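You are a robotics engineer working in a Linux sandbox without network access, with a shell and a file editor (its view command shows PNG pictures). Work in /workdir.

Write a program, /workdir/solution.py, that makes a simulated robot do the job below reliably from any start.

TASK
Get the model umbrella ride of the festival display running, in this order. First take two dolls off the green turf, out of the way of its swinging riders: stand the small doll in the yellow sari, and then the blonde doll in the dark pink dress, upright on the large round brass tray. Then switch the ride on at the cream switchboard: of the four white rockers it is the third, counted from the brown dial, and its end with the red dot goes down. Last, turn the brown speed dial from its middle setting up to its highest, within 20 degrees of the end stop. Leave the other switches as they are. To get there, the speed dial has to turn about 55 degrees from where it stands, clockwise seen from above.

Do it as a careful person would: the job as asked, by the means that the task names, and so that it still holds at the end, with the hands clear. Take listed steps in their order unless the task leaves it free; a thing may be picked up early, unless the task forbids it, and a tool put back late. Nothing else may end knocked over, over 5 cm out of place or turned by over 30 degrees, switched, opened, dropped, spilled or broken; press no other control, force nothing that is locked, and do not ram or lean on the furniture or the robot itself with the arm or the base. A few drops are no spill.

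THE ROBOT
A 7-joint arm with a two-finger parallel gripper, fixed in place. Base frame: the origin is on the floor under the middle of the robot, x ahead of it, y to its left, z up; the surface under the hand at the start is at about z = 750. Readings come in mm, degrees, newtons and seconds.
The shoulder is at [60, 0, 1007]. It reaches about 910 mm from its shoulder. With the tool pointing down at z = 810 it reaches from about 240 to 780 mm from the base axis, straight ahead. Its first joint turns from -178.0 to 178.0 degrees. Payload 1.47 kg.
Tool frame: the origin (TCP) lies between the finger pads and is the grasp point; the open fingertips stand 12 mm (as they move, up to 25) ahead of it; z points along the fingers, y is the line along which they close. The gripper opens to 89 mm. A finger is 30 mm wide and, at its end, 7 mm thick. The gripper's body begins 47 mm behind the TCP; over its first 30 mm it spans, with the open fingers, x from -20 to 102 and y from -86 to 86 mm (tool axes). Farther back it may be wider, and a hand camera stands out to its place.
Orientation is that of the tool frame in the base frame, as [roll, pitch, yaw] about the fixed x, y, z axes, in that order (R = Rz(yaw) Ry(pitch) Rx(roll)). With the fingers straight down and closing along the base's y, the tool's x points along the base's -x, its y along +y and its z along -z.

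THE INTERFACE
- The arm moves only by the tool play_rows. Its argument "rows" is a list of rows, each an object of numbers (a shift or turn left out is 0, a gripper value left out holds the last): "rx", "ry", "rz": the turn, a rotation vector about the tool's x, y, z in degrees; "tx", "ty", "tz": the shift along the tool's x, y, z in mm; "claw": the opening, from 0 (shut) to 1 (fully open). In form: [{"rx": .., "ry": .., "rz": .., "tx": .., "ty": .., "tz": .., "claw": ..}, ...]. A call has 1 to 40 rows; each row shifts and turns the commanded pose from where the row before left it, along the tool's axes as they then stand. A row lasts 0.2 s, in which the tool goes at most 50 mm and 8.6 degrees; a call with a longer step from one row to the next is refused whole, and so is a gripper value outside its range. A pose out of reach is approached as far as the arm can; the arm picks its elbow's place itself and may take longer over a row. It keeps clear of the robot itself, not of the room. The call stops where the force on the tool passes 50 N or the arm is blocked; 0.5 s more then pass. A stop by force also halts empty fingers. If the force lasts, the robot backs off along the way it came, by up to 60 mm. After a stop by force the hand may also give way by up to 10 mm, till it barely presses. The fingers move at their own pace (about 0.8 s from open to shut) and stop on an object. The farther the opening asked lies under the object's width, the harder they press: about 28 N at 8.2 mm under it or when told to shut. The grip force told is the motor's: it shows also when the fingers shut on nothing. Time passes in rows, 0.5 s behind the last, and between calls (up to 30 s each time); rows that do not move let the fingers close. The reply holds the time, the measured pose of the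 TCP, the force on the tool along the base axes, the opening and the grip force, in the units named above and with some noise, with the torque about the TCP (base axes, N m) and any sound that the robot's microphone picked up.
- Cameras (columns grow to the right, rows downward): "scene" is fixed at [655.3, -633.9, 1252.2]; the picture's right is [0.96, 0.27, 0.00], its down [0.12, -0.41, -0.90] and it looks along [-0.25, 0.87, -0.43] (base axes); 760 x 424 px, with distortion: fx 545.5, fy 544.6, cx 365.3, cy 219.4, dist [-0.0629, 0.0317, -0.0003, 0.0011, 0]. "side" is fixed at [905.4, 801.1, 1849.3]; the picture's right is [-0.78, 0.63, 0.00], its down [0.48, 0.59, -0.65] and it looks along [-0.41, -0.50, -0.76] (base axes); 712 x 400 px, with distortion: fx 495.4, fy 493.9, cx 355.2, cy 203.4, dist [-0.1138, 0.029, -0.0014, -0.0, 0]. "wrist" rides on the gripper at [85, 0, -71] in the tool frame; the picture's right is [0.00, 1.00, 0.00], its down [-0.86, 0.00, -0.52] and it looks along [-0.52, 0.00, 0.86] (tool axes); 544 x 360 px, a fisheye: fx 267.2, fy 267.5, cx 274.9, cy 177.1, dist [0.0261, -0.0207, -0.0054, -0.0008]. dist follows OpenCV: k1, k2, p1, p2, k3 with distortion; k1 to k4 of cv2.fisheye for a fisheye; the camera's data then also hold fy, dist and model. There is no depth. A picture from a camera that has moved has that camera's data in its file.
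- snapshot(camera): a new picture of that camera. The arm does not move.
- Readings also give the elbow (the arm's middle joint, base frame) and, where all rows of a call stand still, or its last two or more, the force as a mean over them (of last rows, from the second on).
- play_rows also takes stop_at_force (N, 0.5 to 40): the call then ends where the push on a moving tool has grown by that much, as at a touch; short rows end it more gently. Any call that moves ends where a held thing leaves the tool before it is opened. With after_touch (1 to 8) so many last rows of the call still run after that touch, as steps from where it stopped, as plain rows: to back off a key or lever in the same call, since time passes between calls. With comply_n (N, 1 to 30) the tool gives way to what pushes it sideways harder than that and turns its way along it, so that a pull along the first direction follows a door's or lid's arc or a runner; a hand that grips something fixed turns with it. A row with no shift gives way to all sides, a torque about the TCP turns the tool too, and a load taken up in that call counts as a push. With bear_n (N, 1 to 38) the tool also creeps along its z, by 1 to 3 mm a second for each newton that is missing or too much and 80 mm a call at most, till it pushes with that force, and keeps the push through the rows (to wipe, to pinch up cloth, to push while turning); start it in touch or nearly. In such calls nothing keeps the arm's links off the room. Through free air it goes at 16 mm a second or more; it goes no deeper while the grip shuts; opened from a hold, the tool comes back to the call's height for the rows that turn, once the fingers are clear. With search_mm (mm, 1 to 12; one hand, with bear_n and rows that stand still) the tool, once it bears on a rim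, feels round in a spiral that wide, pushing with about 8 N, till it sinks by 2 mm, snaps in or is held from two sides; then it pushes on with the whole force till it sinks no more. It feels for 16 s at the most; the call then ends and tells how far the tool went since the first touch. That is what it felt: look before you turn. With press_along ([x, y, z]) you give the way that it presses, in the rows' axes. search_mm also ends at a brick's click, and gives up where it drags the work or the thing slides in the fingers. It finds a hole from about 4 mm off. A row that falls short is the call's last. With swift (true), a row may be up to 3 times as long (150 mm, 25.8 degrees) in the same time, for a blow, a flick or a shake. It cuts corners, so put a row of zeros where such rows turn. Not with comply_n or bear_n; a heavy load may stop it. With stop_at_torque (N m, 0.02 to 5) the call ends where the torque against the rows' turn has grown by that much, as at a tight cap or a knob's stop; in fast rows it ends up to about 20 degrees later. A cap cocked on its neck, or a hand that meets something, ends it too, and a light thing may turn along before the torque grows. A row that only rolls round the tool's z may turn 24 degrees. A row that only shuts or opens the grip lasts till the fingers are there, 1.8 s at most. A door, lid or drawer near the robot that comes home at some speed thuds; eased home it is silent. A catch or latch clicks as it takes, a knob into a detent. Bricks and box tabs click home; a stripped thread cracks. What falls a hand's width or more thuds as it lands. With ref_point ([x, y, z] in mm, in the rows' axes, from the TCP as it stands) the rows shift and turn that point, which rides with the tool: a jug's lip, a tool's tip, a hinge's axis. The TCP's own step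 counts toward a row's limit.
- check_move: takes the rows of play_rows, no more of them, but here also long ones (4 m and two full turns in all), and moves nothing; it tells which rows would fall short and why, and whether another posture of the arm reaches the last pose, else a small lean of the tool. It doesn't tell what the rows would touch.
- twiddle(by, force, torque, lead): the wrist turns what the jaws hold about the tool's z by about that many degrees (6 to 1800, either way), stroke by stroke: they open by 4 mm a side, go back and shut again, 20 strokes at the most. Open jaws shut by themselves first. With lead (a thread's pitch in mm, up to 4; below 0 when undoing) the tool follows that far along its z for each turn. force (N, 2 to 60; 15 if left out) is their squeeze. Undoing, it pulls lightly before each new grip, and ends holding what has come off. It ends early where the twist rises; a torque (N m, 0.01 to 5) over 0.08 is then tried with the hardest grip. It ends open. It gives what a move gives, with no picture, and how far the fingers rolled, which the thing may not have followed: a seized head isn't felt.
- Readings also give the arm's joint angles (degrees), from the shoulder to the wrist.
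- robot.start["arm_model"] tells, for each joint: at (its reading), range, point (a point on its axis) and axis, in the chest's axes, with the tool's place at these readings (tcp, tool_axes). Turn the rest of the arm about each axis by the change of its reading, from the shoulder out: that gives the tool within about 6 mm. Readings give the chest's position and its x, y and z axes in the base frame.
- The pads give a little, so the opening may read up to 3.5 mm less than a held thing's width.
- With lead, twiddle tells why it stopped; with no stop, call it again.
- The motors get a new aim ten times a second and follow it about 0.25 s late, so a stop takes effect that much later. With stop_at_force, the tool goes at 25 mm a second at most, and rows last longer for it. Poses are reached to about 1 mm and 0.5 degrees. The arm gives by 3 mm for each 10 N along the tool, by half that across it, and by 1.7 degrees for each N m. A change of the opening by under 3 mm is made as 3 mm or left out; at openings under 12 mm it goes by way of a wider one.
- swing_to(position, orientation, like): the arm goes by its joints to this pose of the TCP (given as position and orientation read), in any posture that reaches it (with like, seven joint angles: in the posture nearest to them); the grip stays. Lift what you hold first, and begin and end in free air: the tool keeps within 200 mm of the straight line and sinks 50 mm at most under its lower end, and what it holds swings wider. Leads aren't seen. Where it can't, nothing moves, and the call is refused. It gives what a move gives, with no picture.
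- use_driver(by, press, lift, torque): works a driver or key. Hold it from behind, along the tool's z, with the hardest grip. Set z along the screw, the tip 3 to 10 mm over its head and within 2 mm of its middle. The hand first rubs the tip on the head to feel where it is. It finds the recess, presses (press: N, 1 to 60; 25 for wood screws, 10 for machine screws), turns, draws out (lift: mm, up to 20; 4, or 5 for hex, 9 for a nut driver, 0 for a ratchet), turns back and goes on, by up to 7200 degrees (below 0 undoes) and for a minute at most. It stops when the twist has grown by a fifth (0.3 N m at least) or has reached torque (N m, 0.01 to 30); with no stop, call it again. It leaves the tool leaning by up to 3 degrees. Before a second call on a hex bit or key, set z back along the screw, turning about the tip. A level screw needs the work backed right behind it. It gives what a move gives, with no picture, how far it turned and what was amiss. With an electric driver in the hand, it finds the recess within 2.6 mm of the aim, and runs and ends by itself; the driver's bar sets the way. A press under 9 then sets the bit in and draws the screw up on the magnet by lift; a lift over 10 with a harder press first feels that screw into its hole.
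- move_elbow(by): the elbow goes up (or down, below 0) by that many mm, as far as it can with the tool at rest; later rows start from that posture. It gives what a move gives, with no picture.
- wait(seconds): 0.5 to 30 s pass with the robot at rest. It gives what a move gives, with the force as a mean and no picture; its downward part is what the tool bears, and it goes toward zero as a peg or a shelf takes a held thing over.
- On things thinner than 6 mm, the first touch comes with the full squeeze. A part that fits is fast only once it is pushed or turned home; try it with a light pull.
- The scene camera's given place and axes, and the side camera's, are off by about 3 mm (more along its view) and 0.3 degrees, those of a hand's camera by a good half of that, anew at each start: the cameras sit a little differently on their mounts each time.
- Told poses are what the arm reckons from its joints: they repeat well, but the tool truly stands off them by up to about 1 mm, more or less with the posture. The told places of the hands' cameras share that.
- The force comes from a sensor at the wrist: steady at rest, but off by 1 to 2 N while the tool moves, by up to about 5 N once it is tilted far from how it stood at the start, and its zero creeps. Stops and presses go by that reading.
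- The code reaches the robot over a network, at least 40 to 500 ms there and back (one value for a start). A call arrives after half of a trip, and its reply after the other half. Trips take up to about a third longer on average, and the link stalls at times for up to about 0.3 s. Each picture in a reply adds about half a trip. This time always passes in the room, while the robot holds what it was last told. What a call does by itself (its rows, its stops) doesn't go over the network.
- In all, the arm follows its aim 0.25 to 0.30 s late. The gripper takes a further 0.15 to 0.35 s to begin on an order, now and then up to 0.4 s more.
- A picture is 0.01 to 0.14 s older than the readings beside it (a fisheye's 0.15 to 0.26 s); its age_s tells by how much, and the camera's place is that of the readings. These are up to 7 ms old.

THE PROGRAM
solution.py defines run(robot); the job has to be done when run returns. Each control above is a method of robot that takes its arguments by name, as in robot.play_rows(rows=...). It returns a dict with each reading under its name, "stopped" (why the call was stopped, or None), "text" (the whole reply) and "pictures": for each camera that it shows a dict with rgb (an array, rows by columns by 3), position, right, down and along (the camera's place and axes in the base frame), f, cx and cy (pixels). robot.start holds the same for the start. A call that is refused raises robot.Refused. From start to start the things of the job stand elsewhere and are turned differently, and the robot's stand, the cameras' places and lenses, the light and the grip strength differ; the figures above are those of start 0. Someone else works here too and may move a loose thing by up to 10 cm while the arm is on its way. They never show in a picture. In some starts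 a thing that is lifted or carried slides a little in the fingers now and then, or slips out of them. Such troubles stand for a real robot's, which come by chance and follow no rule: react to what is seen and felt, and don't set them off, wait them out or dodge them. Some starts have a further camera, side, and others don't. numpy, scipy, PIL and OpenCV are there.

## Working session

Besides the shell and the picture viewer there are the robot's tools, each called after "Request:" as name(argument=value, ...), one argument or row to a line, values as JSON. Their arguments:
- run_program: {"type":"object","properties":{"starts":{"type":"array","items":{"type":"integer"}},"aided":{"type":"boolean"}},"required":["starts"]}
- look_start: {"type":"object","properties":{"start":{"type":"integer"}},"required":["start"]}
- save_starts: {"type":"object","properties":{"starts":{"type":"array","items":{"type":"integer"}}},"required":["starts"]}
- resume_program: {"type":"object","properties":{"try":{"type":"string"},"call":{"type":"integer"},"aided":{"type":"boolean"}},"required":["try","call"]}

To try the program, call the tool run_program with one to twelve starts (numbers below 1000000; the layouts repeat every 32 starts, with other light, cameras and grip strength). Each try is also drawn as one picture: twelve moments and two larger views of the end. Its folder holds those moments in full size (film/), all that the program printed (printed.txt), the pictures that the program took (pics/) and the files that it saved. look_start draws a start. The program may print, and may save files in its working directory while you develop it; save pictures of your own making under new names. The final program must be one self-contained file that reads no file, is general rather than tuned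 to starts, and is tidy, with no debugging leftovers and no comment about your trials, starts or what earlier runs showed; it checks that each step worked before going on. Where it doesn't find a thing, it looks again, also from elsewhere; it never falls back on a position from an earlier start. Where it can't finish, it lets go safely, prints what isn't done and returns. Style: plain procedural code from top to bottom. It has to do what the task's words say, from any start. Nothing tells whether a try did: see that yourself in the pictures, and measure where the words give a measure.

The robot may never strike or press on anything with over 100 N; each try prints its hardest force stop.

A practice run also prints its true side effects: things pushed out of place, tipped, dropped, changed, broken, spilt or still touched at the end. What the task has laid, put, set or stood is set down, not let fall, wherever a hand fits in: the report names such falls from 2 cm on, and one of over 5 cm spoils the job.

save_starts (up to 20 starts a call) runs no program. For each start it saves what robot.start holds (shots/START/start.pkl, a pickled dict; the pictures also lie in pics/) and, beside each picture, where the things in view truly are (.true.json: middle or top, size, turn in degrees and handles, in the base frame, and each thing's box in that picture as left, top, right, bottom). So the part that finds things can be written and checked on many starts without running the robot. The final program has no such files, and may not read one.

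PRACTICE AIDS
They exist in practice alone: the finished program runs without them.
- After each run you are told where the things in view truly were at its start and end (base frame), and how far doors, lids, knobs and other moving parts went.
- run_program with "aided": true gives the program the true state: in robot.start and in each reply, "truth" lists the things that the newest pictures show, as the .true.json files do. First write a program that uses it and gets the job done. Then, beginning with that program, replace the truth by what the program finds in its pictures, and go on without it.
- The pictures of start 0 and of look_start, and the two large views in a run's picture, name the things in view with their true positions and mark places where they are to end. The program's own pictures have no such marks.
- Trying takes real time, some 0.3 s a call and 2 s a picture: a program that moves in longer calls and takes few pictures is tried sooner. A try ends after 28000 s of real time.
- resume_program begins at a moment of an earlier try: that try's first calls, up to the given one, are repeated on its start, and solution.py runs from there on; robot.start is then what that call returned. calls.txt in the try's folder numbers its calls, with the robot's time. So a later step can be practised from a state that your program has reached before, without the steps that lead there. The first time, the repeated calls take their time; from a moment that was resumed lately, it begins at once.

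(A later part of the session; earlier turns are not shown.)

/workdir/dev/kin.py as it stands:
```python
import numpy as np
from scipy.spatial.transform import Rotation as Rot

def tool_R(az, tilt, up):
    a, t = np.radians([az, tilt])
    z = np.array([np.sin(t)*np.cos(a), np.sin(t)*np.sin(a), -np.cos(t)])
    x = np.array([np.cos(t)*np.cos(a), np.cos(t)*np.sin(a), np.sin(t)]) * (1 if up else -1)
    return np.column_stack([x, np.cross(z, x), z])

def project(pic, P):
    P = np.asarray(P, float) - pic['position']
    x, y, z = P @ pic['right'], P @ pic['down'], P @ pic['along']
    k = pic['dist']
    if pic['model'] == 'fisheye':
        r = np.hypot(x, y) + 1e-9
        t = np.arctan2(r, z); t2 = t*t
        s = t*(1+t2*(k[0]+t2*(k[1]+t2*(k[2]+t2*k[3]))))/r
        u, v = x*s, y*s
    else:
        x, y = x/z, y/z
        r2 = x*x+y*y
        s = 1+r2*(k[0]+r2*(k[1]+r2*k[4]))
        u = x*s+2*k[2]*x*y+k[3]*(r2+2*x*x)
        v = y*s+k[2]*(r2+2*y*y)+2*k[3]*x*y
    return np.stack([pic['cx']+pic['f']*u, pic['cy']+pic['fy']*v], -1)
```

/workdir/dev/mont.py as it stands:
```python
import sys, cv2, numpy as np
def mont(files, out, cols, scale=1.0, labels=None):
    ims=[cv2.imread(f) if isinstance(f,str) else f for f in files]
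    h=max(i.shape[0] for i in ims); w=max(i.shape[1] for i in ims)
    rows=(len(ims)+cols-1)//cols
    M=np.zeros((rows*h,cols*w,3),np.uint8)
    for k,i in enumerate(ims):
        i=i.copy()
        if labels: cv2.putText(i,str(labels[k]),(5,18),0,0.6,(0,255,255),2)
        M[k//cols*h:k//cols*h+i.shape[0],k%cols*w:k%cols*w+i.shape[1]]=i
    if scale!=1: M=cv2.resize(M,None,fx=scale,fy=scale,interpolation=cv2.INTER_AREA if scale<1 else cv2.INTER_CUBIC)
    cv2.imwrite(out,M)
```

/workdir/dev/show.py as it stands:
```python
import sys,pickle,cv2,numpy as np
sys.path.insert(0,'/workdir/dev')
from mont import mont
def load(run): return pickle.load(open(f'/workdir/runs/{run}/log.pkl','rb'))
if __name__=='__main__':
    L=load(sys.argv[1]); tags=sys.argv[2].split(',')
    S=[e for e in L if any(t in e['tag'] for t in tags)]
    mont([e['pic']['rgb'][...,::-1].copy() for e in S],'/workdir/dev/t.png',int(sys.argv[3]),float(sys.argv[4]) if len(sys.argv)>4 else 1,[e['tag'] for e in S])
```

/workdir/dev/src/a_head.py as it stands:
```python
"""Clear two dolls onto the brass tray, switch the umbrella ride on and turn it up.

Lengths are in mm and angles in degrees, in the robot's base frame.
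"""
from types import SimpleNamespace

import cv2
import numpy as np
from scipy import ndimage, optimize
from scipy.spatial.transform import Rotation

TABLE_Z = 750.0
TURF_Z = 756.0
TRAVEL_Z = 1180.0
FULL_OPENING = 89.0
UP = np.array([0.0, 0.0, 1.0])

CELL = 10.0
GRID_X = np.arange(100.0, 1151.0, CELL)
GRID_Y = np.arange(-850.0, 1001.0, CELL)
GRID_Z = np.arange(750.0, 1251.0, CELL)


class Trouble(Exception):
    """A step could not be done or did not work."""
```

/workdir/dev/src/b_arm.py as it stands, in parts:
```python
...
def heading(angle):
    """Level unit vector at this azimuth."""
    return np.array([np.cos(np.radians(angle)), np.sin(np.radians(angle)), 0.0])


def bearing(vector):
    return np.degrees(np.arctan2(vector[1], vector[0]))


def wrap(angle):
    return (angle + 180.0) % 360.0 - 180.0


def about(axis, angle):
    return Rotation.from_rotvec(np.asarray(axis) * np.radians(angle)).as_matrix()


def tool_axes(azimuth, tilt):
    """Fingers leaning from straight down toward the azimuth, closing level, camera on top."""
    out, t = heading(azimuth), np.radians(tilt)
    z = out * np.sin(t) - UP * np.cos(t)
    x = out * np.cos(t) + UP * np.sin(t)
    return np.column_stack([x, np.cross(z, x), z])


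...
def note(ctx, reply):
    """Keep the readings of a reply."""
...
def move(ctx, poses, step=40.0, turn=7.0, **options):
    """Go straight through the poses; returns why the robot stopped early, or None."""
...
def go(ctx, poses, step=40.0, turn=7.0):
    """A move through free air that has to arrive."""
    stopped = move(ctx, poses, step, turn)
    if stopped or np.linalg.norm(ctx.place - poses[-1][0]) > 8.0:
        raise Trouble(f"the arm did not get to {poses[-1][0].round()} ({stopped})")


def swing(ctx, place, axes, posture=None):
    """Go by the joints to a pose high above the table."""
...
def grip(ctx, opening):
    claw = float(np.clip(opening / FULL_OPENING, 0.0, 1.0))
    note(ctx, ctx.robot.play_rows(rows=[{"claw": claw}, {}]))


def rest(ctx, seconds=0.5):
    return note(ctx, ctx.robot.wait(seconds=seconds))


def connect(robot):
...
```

```bash
cd /workdir; cat runs/011_start5/log.txt | sed -E 's/ +/ /g' | awk '!/g 0\.[0-3] shift \[ ?-?0\. -?0\. -?0\.\]/' | cut -c1-110
```

```text
rel 0 tip 135 F [-0.1 0.1 -0.1]
 ask 40 w 40.0 g 1.1 shift [0. 0. 0.] dyaw 0.0 tilt 0 F [0.1 0. 0.2]
 ask 36 w 36.4 g 1.9 shift [0. 0. 0.] dyaw 0.0 tilt 1 F [-0.1 0. 0.7]
 ask 32 w 33.6 g 3.0 shift [0. 0. 0.] dyaw 0.0 tilt 1 F [ 0.1 0. -0.2]
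 ask 28 w 30.4 g 5.1 shift [-0.3 1. 0. ] dyaw 0.0 tilt 1 F [ 0.1 0. -0.2]
 ask 24 w 27.6 g 8.3 shift [0. 0. 0.] dyaw 1.0 tilt 1 F [ 0.1 -0.1 -0.2]
 ask 20 w 25.6 g 12.5 shift [0. 0. 0.] dyaw 1.0 tilt 1 F [ 0. 0.2 -0.5]
 ask 16 w 24.0 g 17.0 shift [0. 0. 0.] dyaw 1.0 tilt 1 F [ 0.1 0.2 -0.4]
 ask 12 w 24.0 g 17.1 shift [0. 0. 0.] dyaw 1.0 tilt 1 F [ 0.1 0.2 -0.3]
 ask 8 w 24.0 g 17.1 shift [0. 0. 0.] dyaw 1.0 tilt 1 F [ 0.3 0.2 -0.1]
 ask 4 w 24.0 g 17.4 shift [0. 0. 0.] dyaw 1.0 tilt 1 F [ 0.1 0.2 -0.3]
 after [-2. 0. 0.] 2.0 0
rel 0 tip 115 F [-0.1 0.3 0. ]
 ask 60 w 59.6 g 0.4 shift [0. 0. 0.] dyaw 0.0 tilt 0 F [-0.1 -0.2 0. ]
 ask 56 w 56.0 g 0.1 shift [1. 0.2 0. ] dyaw 0.0 tilt 1 F [-0.1 0. 0.3]
 ask 52 w 52.4 g 1.0 shift [1.9 0.4 0. ] dyaw 1.0 tilt 1 F [-0.2 -0.1 0.3]
 ask 48 w 48.4 g 2.3 shift [ 1. 0.2 -1. ] dyaw 1.0 tilt 2 F [-0.2 0. -0.2]
 ask 44 w 45.2 g 1.9 shift [ 1. 0.2 -1. ] dyaw 1.0 tilt 2 F [-0.1 0.1 -0.2]
 ask 40 w 42.0 g 3.0 shift [ 1. 0.2 -1. ] dyaw 1.0 tilt 3 F [ 0.1 0. -0.2]
 ask 36 w 38.8 g 5.8 shift [ 1. 0.2 -1. ] dyaw 1.0 tilt 3 F [-0.1 -0.1 -0.3]
 ask 32 w 35.6 g 7.6 shift [ 1. 0.2 -1. ] dyaw 1.0 tilt 2 F [ 0.1 -0.2 -0.3]
 ask 28 w 33.2 g 11.3 shift [ 1. 0.2 -1. ] dyaw 2.0 tilt 2 F [ 0. 0. -0.2]
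 ask 24 w 32.0 g 13.9 shift [0.7 1.2 0. ] dyaw 2.0 tilt 3 F [ 0. 0. -0.2]
 ask 20 w 30.8 g 17.6 shift [0.7 1.2 0. ] dyaw 2.0 tilt 2 F [-0.1 -0.1 0.1]
 ask 16 w 30.8 g 17.4 shift [0.7 1.2 0. ] dyaw 2.0 tilt 2 F [-0.1 -0.1 0. ]
 ask 12 w 30.8 g 17.9 shift [0.7 1.2 0. ] dyaw 2.0 tilt 3 F [ 0. -0.1 0.1]
 ask 8 w 30.8 g 18.0 shift [0.7 1.2 0. ] dyaw 2.0 tilt 3 F [0. 0. 0.2]
 ask 4 w 30.8 g 17.5 shift [0.7 1.2 0. ] dyaw 2.0 tilt 3 F [0. 0. 0.1]
 after [-7. 2. 0.] 3.0 0
rel 0 tip 95 F [0.2 0.4 0.7]
 ask 72 w 72.0 g 0.1 shift [ 0. 0. -3.] dyaw 0.0 tilt 0 F [-0.2 -0.5 2.8]
 ask 68 w 68.0 g 0.1 shift [ 0. 0. -3.] dyaw 0.0 tilt 0 F [-0.4 -0.3 2.9]
 ask 64 w 64.0 g 0.1 shift [ 0. 0. -2.] dyaw 0.0 tilt 0 F [-0.2 0.1 2.9]
 ask 60 w 60.0 g 0.0 shift [ 0. 0. -3.] dyaw 0.0 tilt 0 F [0.2 0. 2. ]
 ask 56 w 57.2 g 2.2 shift [ 0.8 1.2 -3. ] dyaw 0.0 tilt 0 F [-0.2 -0.4 1.9]
 ask 52 w 53.2 g 3.9 shift [ 0.6 2.1 -1. ] dyaw 1.0 tilt 1 F [0. 0. 0.7]
 ask 48 w 49.2 g 4.3 shift [-0.3 2. -1. ] dyaw 2.0 tilt 2 F [ 0.6 -0.1 -0.3]
 ask 44 w 46.0 g 6.2 shift [-0.3 2. -1. ] dyaw 2.0 tilt 2 F [0.4 0.5 0. ]
 ask 40 w 42.8 g 5.6 shift [-1.7 3.8 -2. ] dyaw 3.0 tilt 4 F [0.1 0.2 0.1]
 ask 36 w 38.8 g 6.1 shift [-1.7 3.8 -2. ] dyaw 3.0 tilt 4 F [-0.1 -0.1 2.6]
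 ask 32 w 36.0 g 9.1 shift [-1.7 3.8 -2. ] dyaw 3.0 tilt 4 F [0. 0.7 2.8]
 ask 28 w 34.0 g 11.3 shift [-2.7 3.6 -2. ] dyaw 4.0 tilt 4 F [-0.1 0.7 2.9]
 ask 24 w 32.0 g 16.6 shift [-3.6 3.4 -2. ] dyaw 4.0 tilt 4 F [-0.3 0.4 2.8]
 ask 20 w 31.2 g 19.0 shift [-3.6 3.4 -2. ] dyaw 4.0 tilt 4 F [-0.2 0.4 2.4]
 ask 16 w 31.2 g 19.1 shift [-3.6 3.4 -2. ] dyaw 4.0 tilt 4 F [-0.5 0.2 2.7]
 ask 12 w 31.2 g 19.3 shift [-3.6 3.4 -2. ] dyaw 4.0 tilt 4 F [-0.3 0.5 2.6]
 ask 8 w 31.2 g 19.4 shift [-3.6 3.4 -2. ] dyaw 4.0 tilt 4 F [-0.1 0.5 2.5]
 ask 4 w 31.2 g 19.0 shift [-3.6 3.4 -2. ] dyaw 4.0 tilt 4 F [-0.1 0.6 2.8]
 after [-8. 7. 0.] 6.0 0
rel 90 tip 135 F [0. 0.2 0.4]
 ask 32 w 31.6 g 0.4 shift [0. 0. 0.] dyaw 0.0 tilt 0 F [-0.1 0. 0.2]
 ask 28 w 28.4 g 1.2 shift [-0.8 -3.1 0. ] dyaw -1.0 tilt 3 F [0.4 0.3 0.5]
 ask 24 w 24.8 g 2.8 shift [ 0.1 -2. 0. ] dyaw -1.0 tilt 3 F [0.5 0.1 0.4]
 ask 20 w 22.4 g 5.7 shift [-1. -0.1 0. ] dyaw 0.0 tilt 3 F [0.1 0.3 0.2]
 ask 16 w 20.4 g 8.7 shift [-1.1 0.9 -1. ] dyaw 0.0 tilt 3 F [0.4 0.4 0. ]
 ask 12 w 18.0 g 12.6 shift [-1.1 1.9 0. ] dyaw 0.0 tilt 3 F [0. 0.3 0. ]
 ask 8 w 16.8 g 20.8 shift [-1.2 2.9 0. ] dyaw 1.0 tilt 3 F [-0.1 0.2 0.1]
 ask 4 w 16.8 g 21.0 shift [-1.1 1.9 0. ] dyaw 1.0 tilt 3 F [-0.1 0.2 0.1]
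 after [ -3. -11. 0.] 2.0 0
rel 90 tip 115 F [-0.1 0.3 0.4]
 ask 52 w 52.0 g 0.5 shift [-0. 1. 0.] dyaw 0.0 tilt 1 F [0.4 0.4 0.5]
 ask 48 w 48.8 g 1.6 shift [-0.1 2. 0. ] dyaw -1.0 tilt 0 F [0.5 0.6 0.2]
 ask 44 w 44.8 g 1.7 shift [-0.1 2. 0. ] dyaw -1.0 tilt 1 F [0.6 0.3 0.7]
 ask 40 w 41.6 g 3.2 shift [-0.1 2. 0. ] dyaw -1.0 tilt 1 F [1.2 0.4 2.8]
 ask 36 w 38.8 g 6.3 shift [-0.1 3. -1. ] dyaw -1.0 tilt 1 F [2. 0.3 2.8]
 ask 32 w 35.6 g 8.5 shift [-0.1 2. -1. ] dyaw -1.0 tilt 1 F [1.7 0.5 3.2]
 ask 28 w 33.2 g 10.8 shift [-0.1 4. -1. ] dyaw -1.0 tilt 2 F [0.9 0.4 3. ]
 ask 24 w 31.2 g 16.3 shift [-0.1 4. -1. ] dyaw -1.0 tilt 2 F [1.3 0.7 2.9]
 ask 20 w 30.8 g 19.5 shift [-0.1 4. -2. ] dyaw -1.0 tilt 2 F [1.5 0.2 2.7]
 ask 16 w 30.8 g 19.1 shift [-0.1 4. -2. ] dyaw -1.0 tilt 2 F [1.5 0.2 2.8]
 ask 12 w 30.8 g 19.1 shift [-0.1 4. -2. ] dyaw -1.0 tilt 2 F [1.3 0.3 2.5]
 ask 8 w 30.4 g 19.1 shift [-0.1 4. -2. ] dyaw -1.0 tilt 2 F [1.1 0.1 2.9]
 ask 4 w 30.4 g 19.0 shift [-0.1 4. -2. ] dyaw -1.0 tilt 2 F [1. 0. 2.7]
 after [-0. 7. 0.] -1.0 0
rel 90 tip 95 F [-0.3 0.5 2. ]
 ask 72 w 71.6 g 0.2 shift [ 0. 0. -3.] dyaw 0.0 tilt 0 F [-0.1 1. 1.6]
 ask 68 w 67.6 g 0.1 shift [ 0. 0. -3.] dyaw 0.0 tilt 0 F [0. 0.4 0.5]
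 ask 64 w 63.6 g 0.1 shift [ 0. 0. -3.] dyaw 0.0 tilt 0 F [0.4 0.3 1.8]
 ask 60 w 59.6 g 0.2 shift [ 0. 0. -3.] dyaw 0.0 tilt 0 F [-0.3 0.4 2. ]
 ask 56 w 56.0 g 0.4 shift [ 0. 0. -3.] dyaw 0.0 tilt 0 F [0.2 0.5 2.3]
 ask 52 w 53.2 g 2.3 shift [-1.1 1.9 -3. ] dyaw 0.0 tilt 1 F [0.1 0.6 1.4]
 ask 48 w 50.4 g 4.8 shift [-3.2 3.8 -4. ] dyaw -1.0 tilt 2 F [-0.1 0.1 2. ]
 ask 44 w 46.0 g 5.6 shift [-3.4 6.8 -5. ] dyaw -1.0 tilt 4 F [-0.1 0.4 0.3]
 ask 40 w 42.8 g 5.7 shift [-3.4 7.8 -5. ] dyaw -1.0 tilt 5 F [0.2 0.2 2.1]
 ask 36 w 40.4 g 8.6 shift [-3.5 9.8 -6. ] dyaw -1.0 tilt 6 F [0. 0. 2.2]
 ask 32 w 38.0 g 11.9 shift [-3.5 9.8 -6. ] dyaw -1.0 tilt 7 F [-0.1 0.4 -0.1]
 ask 28 w 36.4 g 17.0 shift [-3.6 10.8 -6. ] dyaw -1.0 tilt 7 F [ 0.8 -0.6 3.2]
 ask 24 w 36.4 g 17.1 shift [-3.6 10.8 -6. ] dyaw -1.0 tilt 7 F [ 0.5 -0.4 3.5]
 ask 20 w 36.4 g 17.2 shift [-3.6 10.8 -6. ] dyaw -1.0 tilt 7 F [ 0. -0.3 3.2]
 ask 16 w 36.4 g 17.0 shift [-3.6 11.8 -6. ] dyaw -1.0 tilt 7 F [-0.2 -0.2 3.1]
 ask 12 w 36.4 g 16.7 shift [-3.6 11.8 -6. ] dyaw -1.0 tilt 7 F [-0.2 -0.3 3.3]
 ask 8 w 36.4 g 16.5 shift [-3.6 11.8 -6. ] dyaw -1.0 tilt 7 F [-0.2 -0.2 3.2]
 ask 4 w 36.4 g 16.9 shift [-3.6 11.8 -6. ] dyaw -1.0 tilt 7 F [-0.2 -0.1 3.1]
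 after [-5. 12. -5.] -1.0 6
```

```bash
cd /workdir; cat > dev/e7.py <<'E'


import pickle
def run(robot):
    ctx=connect(robot); out=[]; LOG=[]
    name='yellow sari doll'
    def now():
        t=[t for t in ctx.reply['truth'] if t['name']==name][0]
        return np.array([*t['centre'][:2],t['foot_top_z'][0]]),t['yaw'],t['tilt']
    def snap(tag,c='wrist'):
        r=robot.snapshot(camera=c); LOG.append(dict(tag=tag,cam=c,pic=r['pictures'][c],truth=r.get('truth'),place=ctx.place,axes=ctx.axes,opening=ctx.opening))
    p,yaw,_=now(); home=p.copy()
    go(ctx,[(np.array([*ctx.place[:2],TRAVEL_Z]),ctx.axes)])
    rad=bearing(p-ctx.shoulder)
    swing(ctx,p+330*UP-60*heading(rad),tool_axes(rad,40))
    off=np.array([4,1,0.])
    try:
      for z in (150,140,130):
        for k in range(5):
            p,yaw,_=now(); p[2]=756
            az=rad-18
            A=tool_axes(az,40); c=p+about(UP,yaw)@off+z*UP
            go(ctx,[(c-80*A[:,2],A)]); rest(ctx); snap('near')
            grip(ctx,75)
            go(ctx,[(c-80*A[:,2],A),(c-3*A[:,2],A)],15)
            ask=60
            while ask>4:
                grip(ctx,ask)
                if ctx.reply['grasp_force']>6.5: break
                ask-=4 if ctx.reply['grasp_force']>0.6 else 6
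            s=f'z {z} rel {(az+90-yaw)%360:.0f} ask {ask} w {ctx.opening} g {ctx.reply["grasp_force"]} tilt {now()[2]}'
            foot=(p-ctx.place)@ctx.axes
            st=move(ctx,[(ctx.place+25*UP,ctx.axes)],8); 
            a=about(UP,36)@ctx.axes
            st=st or move(ctx,[(home+25*UP-a@foot,a)],20,5); rest(ctx)
            s+=f' | held w {ctx.opening} g {ctx.reply["grasp_force"]} tilt {now()[2]} foot {now()[0][2]} {st}'
            snap('held'); 
            move(ctx,[(ctx.place-40*UP,ctx.axes)],2,stop_at_force=2)
            s+=f' | down dz {(ctx.place+ctx.axes@foot)[2]-756:.0f} w {ctx.opening} tilt {now()[2]} F {ctx.force[2]}'
            note(ctx,ctx.robot.play_rows(rows=[{'claw':min(c/89,1)} for c in np.linspace(ask,75,10)]+[{}]*2))
            go(ctx,[(ctx.place-80*ctx.axes[:,2],ctx.axes)],15); rest(ctx,1.5)
            p3,yaw3,tilt3=now()
            out.append(s+f' | after {(p3-home).round()} dyaw {wrap(yaw3-yaw-36)} tilt {tilt3}')
            if tilt3>10: return
    finally:
        open('log.txt','w').write('\n'.join(out)); pickle.dump(LOG,open('log.pkl','wb'))
E
cat dev/src/a_head.py dev/src/b_arm.py dev/src/d_plan.py dev/e7.py > solution.py
```

```text
(no output)
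```

Request:
run_program(
  starts=[5],
  aided=true,
)

```text
start 5: the program ran to its end; ended at 591 s after 303 calls; force stops 0; side effects: none; picture: runs/012_start5/film.png
truly, at the start (base frame, mm): yellow sari doll middle [559.0, 419.0, 841.0], turned 75.0 degrees; large brass tray middle [312.0, 386.0, 760.0], turned 154.0 degrees; blonde doll middle [864.0, 61.0, 842.0], turned 170.0 degrees; umbrella switch middle [574.0, 18.0, 802.0], turned to -0.0 degrees (shut 0.0, open 24.0); speed dial middle [575.0, -143.0, 813.0], turned to 60.0 degrees (shut 0.0, open 120.0); sponge middle [300.0, -190.0, 766.0]; lights switch middle [576.0, -76.0, 802.0], turned to 24.0 degrees (shut 0.0, open 24.0); carousel switch middle [574.0, -29.0, 802.0], turned to -0.0 degrees (shut 0.0, open 24.0)
truly, at the end (base frame, mm): yellow sari doll middle [554.0, 402.0, 841.0], turned -136.0 degrees; large brass tray middle [312.0, 386.0, 760.0], turned 154.0 degrees; blonde doll middle [864.0, 61.0, 842.0], turned 170.0 degrees; umbrella switch middle [574.0, 18.0, 802.0], turned to -0.0 degrees (shut 0.0, open 24.0); speed dial middle [575.0, -143.0, 813.0], turned to 60.0 degrees (shut 0.0, open 120.0); rose-frocked doll rider middle [756.0, 428.0, 868.0], turned to -0.0 degrees (shut -70.0, open 70.0); small potted plant middle [658.0, 237.0, 825.0], turned -90.0 degrees; blue-frocked doll rider middle [756.0, 510.0, 868.0], turned to -0.0 degrees (shut -70.0, open 70.0); floral-frocked doll rider middle [833.0, 403.0, 868.0], turned to -0.0 degrees (shut -70.0, open 70.0); umbrella ride canopy middle [812.0, 469.0, 1041.0], turned to -0.0 degrees (shut 0.0, open 360.0); swing switch middle [574.0, 65.0, 802.0], turned to -0.0 degrees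 (shut 0.0, open 24.0); black-hatted doll rider middle [833.0, 534.0, 884.0], turned to 0.0 degrees (shut -70.0, open 70.0); grey-frocked doll rider middle [881.0, 469.0, 868.0], turned to -0.0 degrees (shut -70.0, open 70.0); carousel switch middle [574.0, -29.0, 802.0], turned to -0.0 degrees (shut 0.0, open 24.0); blonde doll's left arm middle [843.0, 68.0, 841.0], turned to 6.0 degrees (shut 0.0, open 130.0); clay dancer figurine middle [541.0, 787.0, 823.0], turned 2.0 degrees
truly, parts that move: umbrella switch turns from 0 (shut) to 24 (open) degrees: -0 at the start, -0 to -0 on the way, -0 at the end; speed dial turns from 0 (shut) to 120 (open) degrees: 60 at the start, 60 to 60 on the way, 60 at the end; lights switch turns from 0 (shut) to 24 (open) degrees: 24 at the start, 24 to 24 on the way, 24 at the end; carousel switch turns from 0 (shut) to 24 (open) degrees: -0 at the start, -0 to -0 on the way, -0 at the end; umbrella ride canopy turns from 0 (shut) to 360 (open) degrees: -0 at the start, -0 to -0 on the way, -0 at the end; rose-frocked doll rider turns from -70 (shut) to 70 (open) degrees: -0 at the start, -0 to -0 on the way, -0 at the end; blue-frocked doll rider turns from -70 (shut) to 70 (open) degrees: -0 at the start, -0 to -0 on the way, -0 at the end; floral-frocked doll rider turns from -70 (shut) to 70 (open) degrees: -0 at the start, -0 to -0 on the way, -0 at the end
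```

```bash
cd /workdir; cat runs/012_start5/log.txt
```

```text
z 150 rel 37 ask 32 w 34.4 g 6.6 tilt 1 | held w 32.0 g 1.1 tilt 3 foot 776.0 None | down dz 4 w 32.4 tilt 3 F 0.2 | after [ 7. -3.  0.] dyaw -4.0 tilt 0
z 150 rel 5 ask 26 w 30.0 g 9.4 tilt 1 | held w 30.0 g 8.9 tilt 1 foot 780.0 None | down dz -0 w 30.0 tilt 1 F 0.0 | after [-7. -1.  0.] dyaw -1.0 tilt 0
z 150 rel 330 ask 24 w 27.6 g 8.2 tilt 1 | held w 26.4 g 5.5 tilt 1 foot 781.0 None | down dz -0 w 26.4 tilt 1 F 0.4 | after [ 2. -3.  0.] dyaw 13.0 tilt 0
z 150 rel 281 ask 22 w 24.8 g 6.9 tilt 1 | held w 23.2 g 4.0 tilt 5 foot 777.0 None | down dz 3 w 23.6 tilt 5 F -0.1 | after [-15.  -1.   0.] dyaw 5.0 tilt 0
z 150 rel 240 ask 24 w 27.2 g 7.6 tilt 1 | held w 26.0 g 4.2 tilt 1 foot 781.0 None | down dz -0 w 26.0 tilt 1 F 0.3 | after [ 1. -1.  0.] dyaw 0.0 tilt 0
z 140 rel 204 ask 34 w 38.4 g 8.7 tilt 1 | held w 33.6 g 0.2 tilt 4 foot 755.0 stopped in row 3: the held thing left the tool; the commanded pose is now the measured one | down dz 24 w 33.6 tilt 4 F 1.5 | after [ 7. -9.  0.] dyaw -49.0 tilt 0
z 140 rel 217 ask 36 w 38.8 g 7.6 tilt 1 | held w 37.6 g 4.7 tilt 2 foot 781.0 None | down dz -0 w 37.6 tilt 1 F 0.3 | after [ 2. -3.  0.] dyaw 1.0 tilt 0
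z 140 rel 180 ask 34 w 38.0 g 7.0 tilt 1 | held w 37.6 g 6.3 tilt 2 foot 780.0 None | down dz -0 w 37.6 tilt 2 F 0.5 | after [ 3. -3.  0.] dyaw 0.0 tilt 0
z 140 rel 144 ask 26 w 28.4 g 7.1 tilt 3 | held w 27.6 g 4.7 tilt 3 foot 780.0 None | down dz -0 w 27.6 tilt 4 F 0.1 | after [-10.   0.   0.] dyaw 9.0 tilt 0
z 140 rel 99 ask 26 w 28.8 g 7.9 tilt 2 | held w 28.0 g 5.8 tilt 2 foot 781.0 None | down dz -1 w 28.0 tilt 1 F 0.6 | after [1. 0. 0.] dyaw -11.0 tilt 0
z 130 rel 74 ask 36 w 39.6 g 6.8 tilt 2 | held w 39.2 g 6.3 tilt 1 foot 781.0 None | down dz -10 w 39.6 tilt 4 F 1.2 | after [-1. -9.  0.] dyaw -1.0 tilt 0
z 130 rel 39 ask 36 w 39.6 g 7.7 tilt 2 | held w 39.2 g 6.4 tilt 2 foot 781.0 None | down dz -0 w 38.8 tilt 2 F 0.3 | after [-2. -3.  0.] dyaw 0.0 tilt 0
z 130 rel 3 ask 38 w 41.2 g 6.6 tilt 2 | held w 40.8 g 5.8 tilt 1 foot 780.0 None | down dz -5 w 41.6 tilt 2 F -1.0 | after [ 3. -7.  0.] dyaw 2.0 tilt 0
z 130 rel 325 ask 28 w 30.8 g 6.7 tilt 4 | held w 30.4 g 5.6 tilt 5 foot 779.0 None | down dz -0 w 30.8 tilt 5 F 0.2 | after [9. 2. 0.] dyaw 16.0 tilt 0
z 130 rel 273 ask 36 w 39.2 g 6.7 tilt 0 | held w 38.8 g 5.8 tilt 0 foot 781.0 None | down dz -16 w 40.0 tilt 1 F 1.2 | after [ -5. -17.   0.] dyaw -11.0 tilt 0
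```

```bash
cd /workdir; python - <<'E'
s=open('dev/e7.py').read()
s=s.replace("for z in (150,140,130):\n        for k in range(5):","for z,tl in ((130,35),(122,50),(148,45)):\n        for k in range(8):")
s=s.replace("tool_axes(az,40)","tool_axes(az,tl)").replace("grip(ctx,75)","grip(ctx,85)").replace(">6.5",">12").replace("36","45").replace("ask-=4 if","ask-=5 if").replace("else 6","else 8")
s=s.replace("move(ctx,[(ctx.place-40*UP,ctx.axes)],2,stop_at_force=2)","move(ctx,[(home-1*UP-a@foot,a)],2,stop_at_force=2)").replace("np.linspace(ask,75,10)","np.linspace(ask,85,12)")
s=s.replace("snap('held'); ","")
open('dev/e7.py','w').write(s)
E
cat dev/src/a_head.py dev/src/b_arm.py dev/src/d_plan.py dev/e7.py > solution.py
```

```text
(no output)
```

Request:
run_program(
  starts=[5],
  aided=true,
)

```text
start 5: the program ran to its end; ended at 1023 s after 470 calls; force stops 1, the hardest at 50 N; side effects: none; picture: runs/013_start5/film.png
truly, at the start (base frame, mm): yellow sari doll middle [559.0, 419.0, 841.0], turned 75.0 degrees; large brass tray middle [312.0, 386.0, 760.0], turned 154.0 degrees; blonde doll middle [864.0, 61.0, 842.0], turned 170.0 degrees; umbrella switch middle [574.0, 18.0, 802.0], turned to -0.0 degrees (shut 0.0, open 24.0); speed dial middle [575.0, -143.0, 813.0], turned to 60.0 degrees (shut 0.0, open 120.0); sponge middle [300.0, -190.0, 766.0]; lights switch middle [576.0, -76.0, 802.0], turned to 24.0 degrees (shut 0.0, open 24.0); carousel switch middle [574.0, -29.0, 802.0], turned to -0.0 degrees (shut 0.0, open 24.0)
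truly, at the end (base frame, mm): yellow sari doll middle [563.0, 412.0, 841.0], turned 88.0 degrees; large brass tray middle [312.0, 386.0, 760.0], turned 154.0 degrees; blonde doll middle [864.0, 61.0, 842.0], turned 170.0 degrees; umbrella switch middle [574.0, 18.0, 802.0], turned to -0.0 degrees (shut 0.0, open 24.0); speed dial middle [575.0, -143.0, 813.0], turned to 60.0 degrees (shut 0.0, open 120.0); canopy tassel middle [748.0, 444.0, 1008.0], turned to 0.0 degrees (shut -60.0, open 60.0); canopy tassel middle [767.0, 417.0, 1005.0], turned to 0.0 degrees (shut -60.0, open 60.0); rose-frocked doll rider middle [756.0, 428.0, 868.0], turned to -0.0 degrees (shut -70.0, open 70.0); small potted plant middle [658.0, 237.0, 825.0], turned -90.0 degrees; blue-frocked doll rider middle [756.0, 510.0, 868.0], turned to -0.0 degrees (shut -70.0, open 70.0); umbrella ride canopy middle [812.0, 469.0, 1041.0], turned to -0.0 degrees (shut 0.0, open 360.0); floral-frocked doll rider middle [833.0, 403.0, 868.0], turned to -0.0 degrees (shut -70.0, open 70.0); swing switch middle [574.0, 65.0, 802.0], turned to -0.0 degrees (shut 0.0, open 24.0); black-hatted doll rider middle [833.0, 534.0, 884.0], turned to 0.0 degrees (shut -70.0, open 70.0); grey-frocked doll rider middle [881.0, 469.0, 868.0], turned to -0.0 degrees (shut -70.0, open 70.0); carousel switch middle [574.0, -29.0, 802.0], turned to -0.0 degrees (shut 0.0, open 24.0)
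truly, parts that move: umbrella switch turns from 0 (shut) to 24 (open) degrees: -0 at the start, -0 to -0 on the way, -0 at the end; speed dial turns from 0 (shut) to 120 (open) degrees: 60 at the start, 60 to 60 on the way, 60 at the end; lights switch turns from 0 (shut) to 24 (open) degrees: 24 at the start, 24 to 24 on the way, 24 at the end; carousel switch turns from 0 (shut) to 24 (open) degrees: -0 at the start, -0 to -0 on the way, -0 at the end; umbrella ride canopy turns from 0 (shut) to 360 (open) degrees: -0 at the start, -0 to -0 on the way, -0 at the end; rose-frocked doll rider turns from -70 (shut) to 70 (open) degrees: -0 at the start, -0 to -0 on the way, -0 at the end; blue-frocked doll rider turns from -70 (shut) to 70 (open) degrees: -0 at the start, -0 to -0 on the way, -0 at the end; floral-frocked doll rider turns from -70 (shut) to 70 (open) degrees: -0 at the start, -0 to -0 on the way, -0 at the end
```

```bash
cd /workdir; cat runs/013_start5/log.txt | sed -E 's/ +/ /g; s/None//'
```

```text
z 130 rel 37 ask 27 w 34.8 g 16.7 tilt 1 | held w 34.8 g 14.8 tilt 2 foot 781.0  | down dz -0 w 34.8 tilt 2 F 0.0 | after [0. 1. 0.] dyaw 0.0 tilt 0
z 130 rel 442 ask 27 w 34.0 g 12.1 tilt 1 | held w 34.0 g 12.5 tilt 1 foot 782.0  | down dz -1 w 33.6 tilt 2 F 1.5 | after [ 6. -4. 0.] dyaw 7.0 tilt 0
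z 130 rel 390 ask 16 w 25.6 g 17.7 tilt 2 | held w 25.2 g 17.2 tilt 2 foot 781.0  | down dz -0 w 25.6 tilt 2 F -0.3 | after [1. 4. 0.] dyaw -2.0 tilt 0
z 130 rel 257 ask 27 w 34.0 g 15.8 tilt 2 | held w 34.4 g 13.3 tilt 2 foot 779.0  | down dz -0 w 34.4 tilt 3 F 0.1 | after [ 4. -3. 0.] dyaw -2.0 tilt 0
z 130 rel 214 ask 27 w 34.4 g 18.5 tilt 3 | held w 35.2 g 13.7 tilt 3 foot 778.0  | down dz -0 w 35.2 tilt 3 F -0.1 | after [ 2. -2. 0.] dyaw -4.0 tilt 0
z 130 rel 173 ask 27 w 34.4 g 14.3 tilt 2 | held w 34.4 g 12.7 tilt 2 foot 779.0  | down dz -0 w 34.4 tilt 2 F 0.2 | after [ 2. -4. 0.] dyaw 0.0 tilt 0
z 130 rel 128 ask 21 w 26.8 g 12.1 tilt 4 | held w 26.4 g 11.4 tilt 3 foot 779.0  | down dz 0 w 26.4 tilt 4 F 0.8 | after [ 5. -4. 0.] dyaw -2.0 tilt 0
z 130 rel 85 ask 24 w 34.4 g 17.6 tilt 3 | held w 34.0 g 17.3 tilt 3 foot 780.0  | down dz -1 w 34.0 tilt 3 F -1.2 | after [-4. 0. 0.] dyaw -2.0 tilt 0
z 122 rel 42 ask 27 w 34.8 g 18.3 tilt 6 | held w 34.4 g 13.4 tilt 7 foot 780.0  | down dz -1 w 34.0 tilt 8 F -1.6 | after [11. -8. 0.] dyaw 0.0 tilt 0
z 122 rel 447 ask 22 w 30.4 g 16.7 tilt 11 | held w 30.4 g 16.3 tilt 11 foot 776.0  | down dz 0 w 30.4 tilt 11 F -0.5 | after [ 15. -15. 0.] dyaw -3.0 tilt 0
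z 122 rel 405 ask 19 w 26.4 g 12.4 tilt 1 | held w 38.0 g 19.6 tilt 13 foot 782.0  | down dz -1 w 27.2 tilt 14 F -1.4 | after [ 3. 18. 0.] dyaw 19.0 tilt 0
z 122 rel 251 ask 22 w 29.2 g 15.5 tilt 15 | held w 30.0 g 16.5 tilt 15 foot 777.0  | down dz -0 w 30.0 tilt 15 F -0.6 | after [-27. 3. 0.] dyaw 11.0 tilt 0
z 122 rel 195 ask 32 w 38.4 g 12.5 tilt 2 | held w 38.0 g 12.4 tilt 2 foot 780.0  | down dz -0 w 37.6 tilt 3 F 3.0 | after [-6. -2. 0.] dyaw -3.0 tilt 0
z 122 rel 153 ask 22 w 28.8 g 14.4 tilt 10 | held w 26.8 g 11.2 tilt 12 foot 776.0  | down dz 1 w 26.8 tilt 12 F -0.6 | after [-23. -3. 0.] dyaw 20.0 tilt 0
z 122 rel 88 ask 27 w 35.2 g 16.1 tilt 2 | held w 34.0 g 13.1 tilt 3 foot 777.0  | down dz 1 w 32.8 tilt 3 F 1.1 | after [ 3. -6. 0.] dyaw -15.0 tilt 0
z 122 rel 58 ask 27 w 35.6 g 16.3 tilt 1 | held w 34.8 g 18.2 tilt 1 foot 781.0  | down dz 0 w 34.8 tilt 1 F 0.2 | after [-2. 1. 0.] dyaw 2.0 tilt 0
z 148 rel 11 ask 24 w 29.6 g 12.2 tilt 1 | held w 29.6 g 11.2 tilt 1 foot 780.0  | down dz 0 w 29.6 tilt 2 F -0.5 | after [-1. -2. 0.] dyaw -4.0 tilt 0
z 148 rel 420 ask 11 w 19.2 g 16.8 tilt 4 | held w 18.8 g 16.1 tilt 4 foot 780.0  | down dz 0 w 18.8 tilt 4 F -0.3 | after [1. 6. 0.] dyaw 23.0 tilt 0
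z 148 rel 262 ask 8 w 17.2 g 20.9 tilt 4 | held w 16.8 g 19.8 tilt 5 foot 780.0  | down dz 1 w 21.2 tilt 6 F 0.7 | after [-31. 1. 0.] dyaw 3.0 tilt 0
z 148 rel 214 ask 21 w 28.4 g 13.4 tilt 6 | held w 28.8 g 14.5 tilt 7 foot 779.0  | down dz -0 w 28.8 tilt 7 F -0.7 | after [-13. 8. 0.] dyaw -29.0 tilt 0
z 148 rel 198 ask 24 w 30.4 g 12.3 tilt 1 | held w 30.4 g 12.2 tilt 1 foot 780.0  | down dz 0 w 30.4 tilt 0 F -0.3 | after [2. 1. 0.] dyaw -5.0 tilt 0
z 148 rel 158 ask 16 w 23.6 g 16.3 tilt 4 | held w 23.6 g 14.9 tilt 4 foot 777.0  | down dz 0 w 23.6 tilt 4 F -0.2 | after [ 6. -1. 0.] dyaw 4.0 tilt 0
z 148 rel 109 ask 13 w 20.4 g 15.4 tilt 1 | held w 20.4 g 15.8 tilt 0 foot 781.0  | down dz -0 w 20.4 tilt 0 F -0.8 | after [-1. 0. 0.] dyaw 1.0 tilt 0
z 148 rel 63 ask 8 w 18.0 g 19.3 tilt 5 | held w 18.0 g 18.9 tilt 5 foot 779.0  | down dz 0 w 18.0 tilt 5 F 0.1 | after [ 4. -7. 0.] dyaw -6.0 tilt 0
```

```bash
cd /workdir; python - <<'E'
import sys,glob,os,numpy as np
sys.path.insert(0,'dev')
from show import load
for d in sorted(glob.glob('runs/0*/log.pkl')):
    r=d.split('/')[1]
    if r[:3] not in('006','007','009','010'): continue
    L=load(r); first={}; msg=[]
    for e in L:
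        for t in e['truth'] or []:
            n=t['name']
            if n not in('yellow sari doll','blonde doll','large brass tray','sponge','small potted plant'): continue
            c=np.array(t['centre'])
            if n in first and np.linalg.norm(c-first[n])>8:
                own=('sari' in n and e['tag'].startswith('sari') and e['tag'] not in('sari_far','sari_near')) or ('blonde' in n and e['tag'].startswith('blonde') and e['tag'] not in('blonde_far','blonde_near'))
                if not own: msg.append((n,e['tag'],(c-first[n]).tolist()))
            first[n]=c
    print(r,msg)
E
python dev/show.py 010_start9 board,switched,dial_near,turned,end 3
```

```text
006_start0 []
007_start1 []
007_start11 []
009_start1 []
009_start2 []
009_start3 []
009_start4 []
009_start5 []
009_start6 []
010_start10 []
010_start12 []
010_start15 []
010_start17 []
010_start18 []
010_start8 []
010_start9 [('yellow sari doll', 'blonde_far', [278.0, -215.0, -37.0]), ('yellow sari doll', 'blonde_near', [45.0, 3.0, -66.0]), ('yellow sari doll', 'blonde_lifted', [66.0, -16.0, -34.0]), ('yellow sari doll', 'blonde_hover', [-534.0, 174.0, 10.0]), ('yellow sari doll', 'blonde_done', [-10.0, 10.0, -32.0])]
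```

View /workdir/dev/t.png

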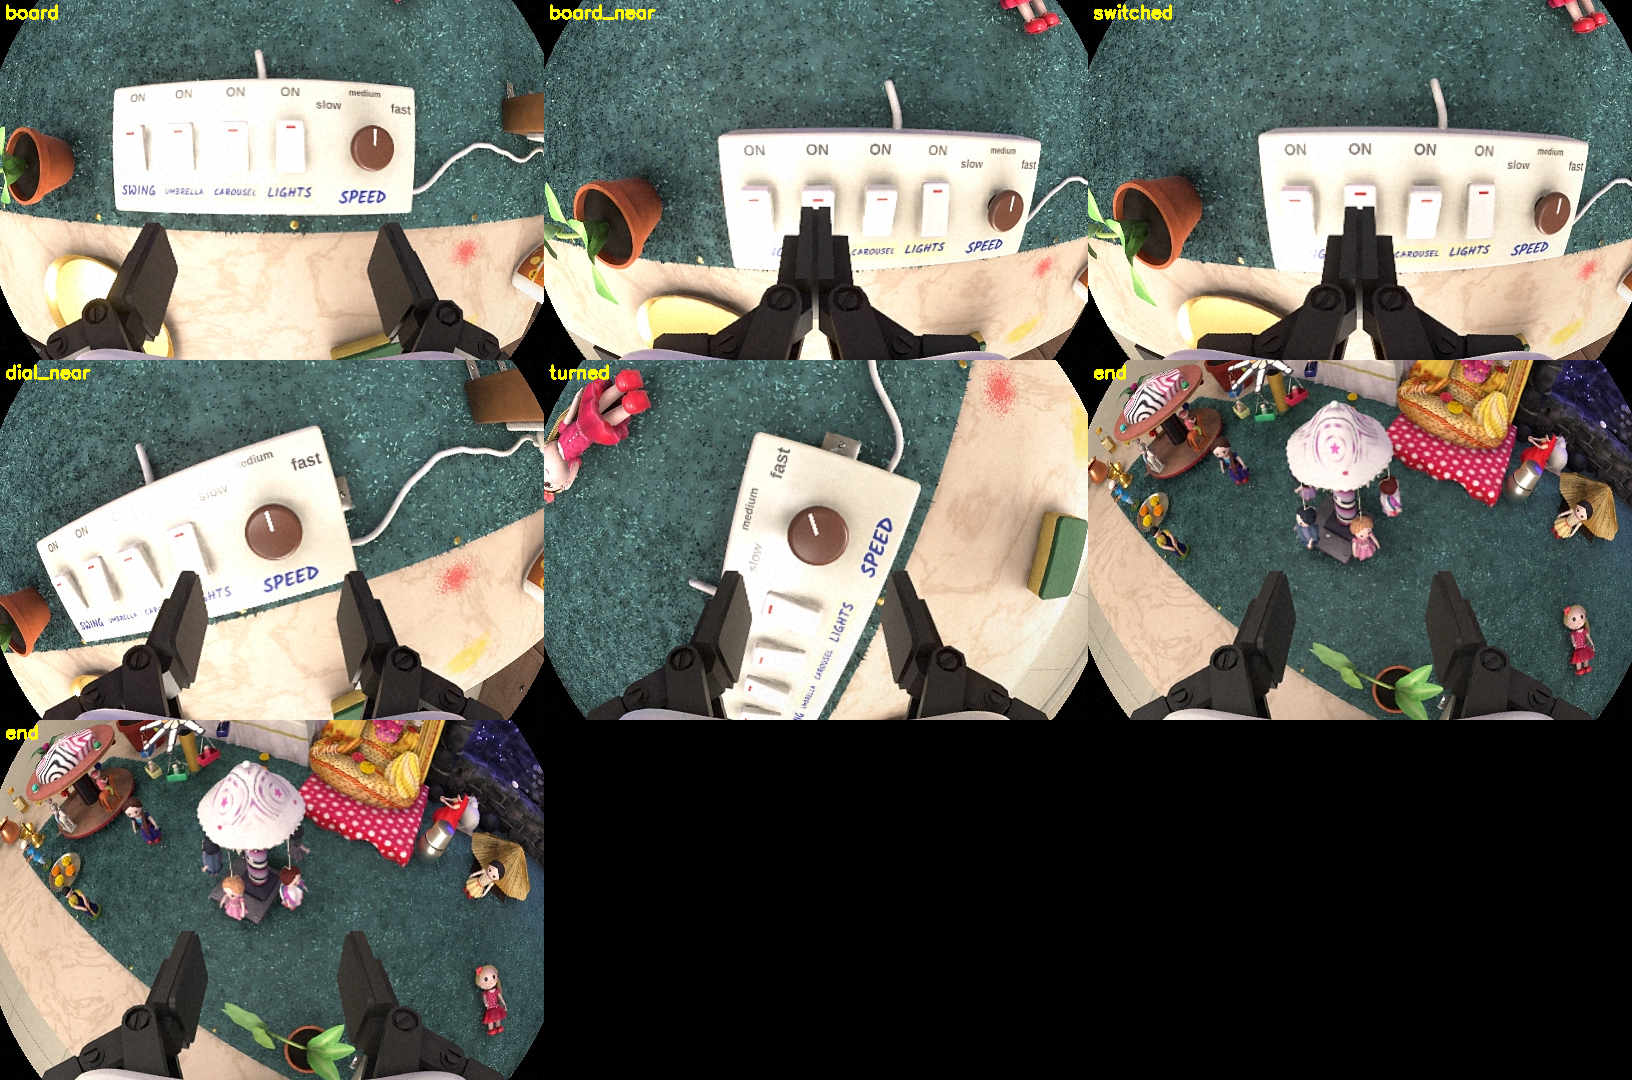

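```bash
cd /workdir; cat > dev/data.py <<'E'
import sys,glob,pickle,numpy as np,cv2
sys.path.insert(0,'/workdir/dev')
from show import load
from kin import project
from mont import mont
RUNS=['006_start0','007_start1','007_start11','009_start1','009_start2','009_start3','009_start4','009_start5','009_start6','010_start8','010_start9','010_start10','010_start12','010_start15','010_start17','010_start18']
def truth(L,upto=None):
    T={}
    for e in L:
        if upto and e['tag']!=upto: continue
        for t in e['truth'] or []: T.setdefault(t['name'],t)
    return T
E
python - <<'E'
import sys; sys.path.insert(0,'dev')
from data import *
ims=[];lab=[]
for r in RUNS:
    L=load(r); T=truth(L,'survey'); s=np.array(T['umbrella switch']['centre'])
    row=[]
    for e in L[:8]:
        p=e['pic']; im=p['rgb'].astype(float)
        b=cv2.blur(im,(5,5)); m=(b[...,1]>1.25*b[...,0])&(b[...,2]>1.1*b[...,0])&(b[...,1]>25)
        row.append(np.median(b[m],0))
    row=np.array(row); 
    print(r,'turf G',row[:,1].round(),'R/G',(row[:,0]/row[:,1]).mean().round(2),'B/G',(row[:,2]/row[:,1]).mean().round(2), L[0]['pic']['f'],L[0]['pic']['rgb'].shape)
    ims.append(L[1]['pic']['rgb'][...,::-1].copy()); lab.append(r)
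mont(ims,'dev/t.png',4,0.8,lab)
E
```

```text
006_start0 turf G [108.  98.  89.  92.  94.  87.  84.  78.] R/G 0.71 B/G 1.01 267.2 (360, 544, 3)
007_start1 turf G [113.  98.  98.  88. 100.  76.  78.  90.] R/G 0.67 B/G 1.07 267.2 (360, 544, 3)
007_start11 turf G [114.  79.  88.  85.  89.  84.  90.  77.] R/G 0.68 B/G 1.02 267.2 (360, 544, 3)
009_start1 turf G [113. 100.  98.  87. 101.  76.  78.  91.] R/G 0.67 B/G 1.07 267.2 (360, 544, 3)
009_start2 turf G [118. 107.  95.  88. 109.  84.  93.  85.] R/G 0.77 B/G 0.96 267.2 (360, 544, 3)
009_start3 turf G [117.  93.  93.  98. 103.  96.  98. 102.] R/G 0.73 B/G 1.01 267.2 (360, 544, 3)
009_start4 turf G [114.  86.  88.  84.  92.  87.  89.  83.] R/G 0.71 B/G 1.05 267.2 (360, 544, 3)
009_start5 turf G [108.  92.  89.  90. 100.  87.  85.  96.] R/G 0.72 B/G 1.04 267.2 (360, 544, 3)
009_start6 turf G [101.  78.  78.  75.  74.  88.  82.  76.] R/G 0.72 B/G 0.95 267.2 (360, 544, 3)
010_start8 turf G [97. 93. 85. 82. 91. 77. 82. 76.] R/G 0.71 B/G 1.02 267.2 (360, 544, 3)
010_start9 turf G [102.  87.  79.  86.  92.  84.  75.  71.] R/G 0.72 B/G 0.97 267.2 (360, 544, 3)
010_start10 turf G [104.  99.  87.  97. 114.  81.  81.  81.] R/G 0.69 B/G 1.07 267.2 (360, 544, 3)
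010_start12 turf G [118.  94.  97.  98.  95.  85.  91.  99.] R/G 0.76 B/G 0.97 267.2 (360, 544, 3)
010_start15 turf G [ 94.  97.  75.  76. 105.  78.  84.  81.] R/G 0.73 B/G 1.05 267.2 (360, 544, 3)
010_start17 turf G [88. 79. 83. 72. 83. 74. 70. 71.] R/G 0.71 B/G 1.06 267.2 (360, 544, 3)
010_start18 turf G [117.  99.  85.  88. 106.  89.  90.  84.] R/G 0.77 B/G 0.98 267.2 (360, 544, 3)
```

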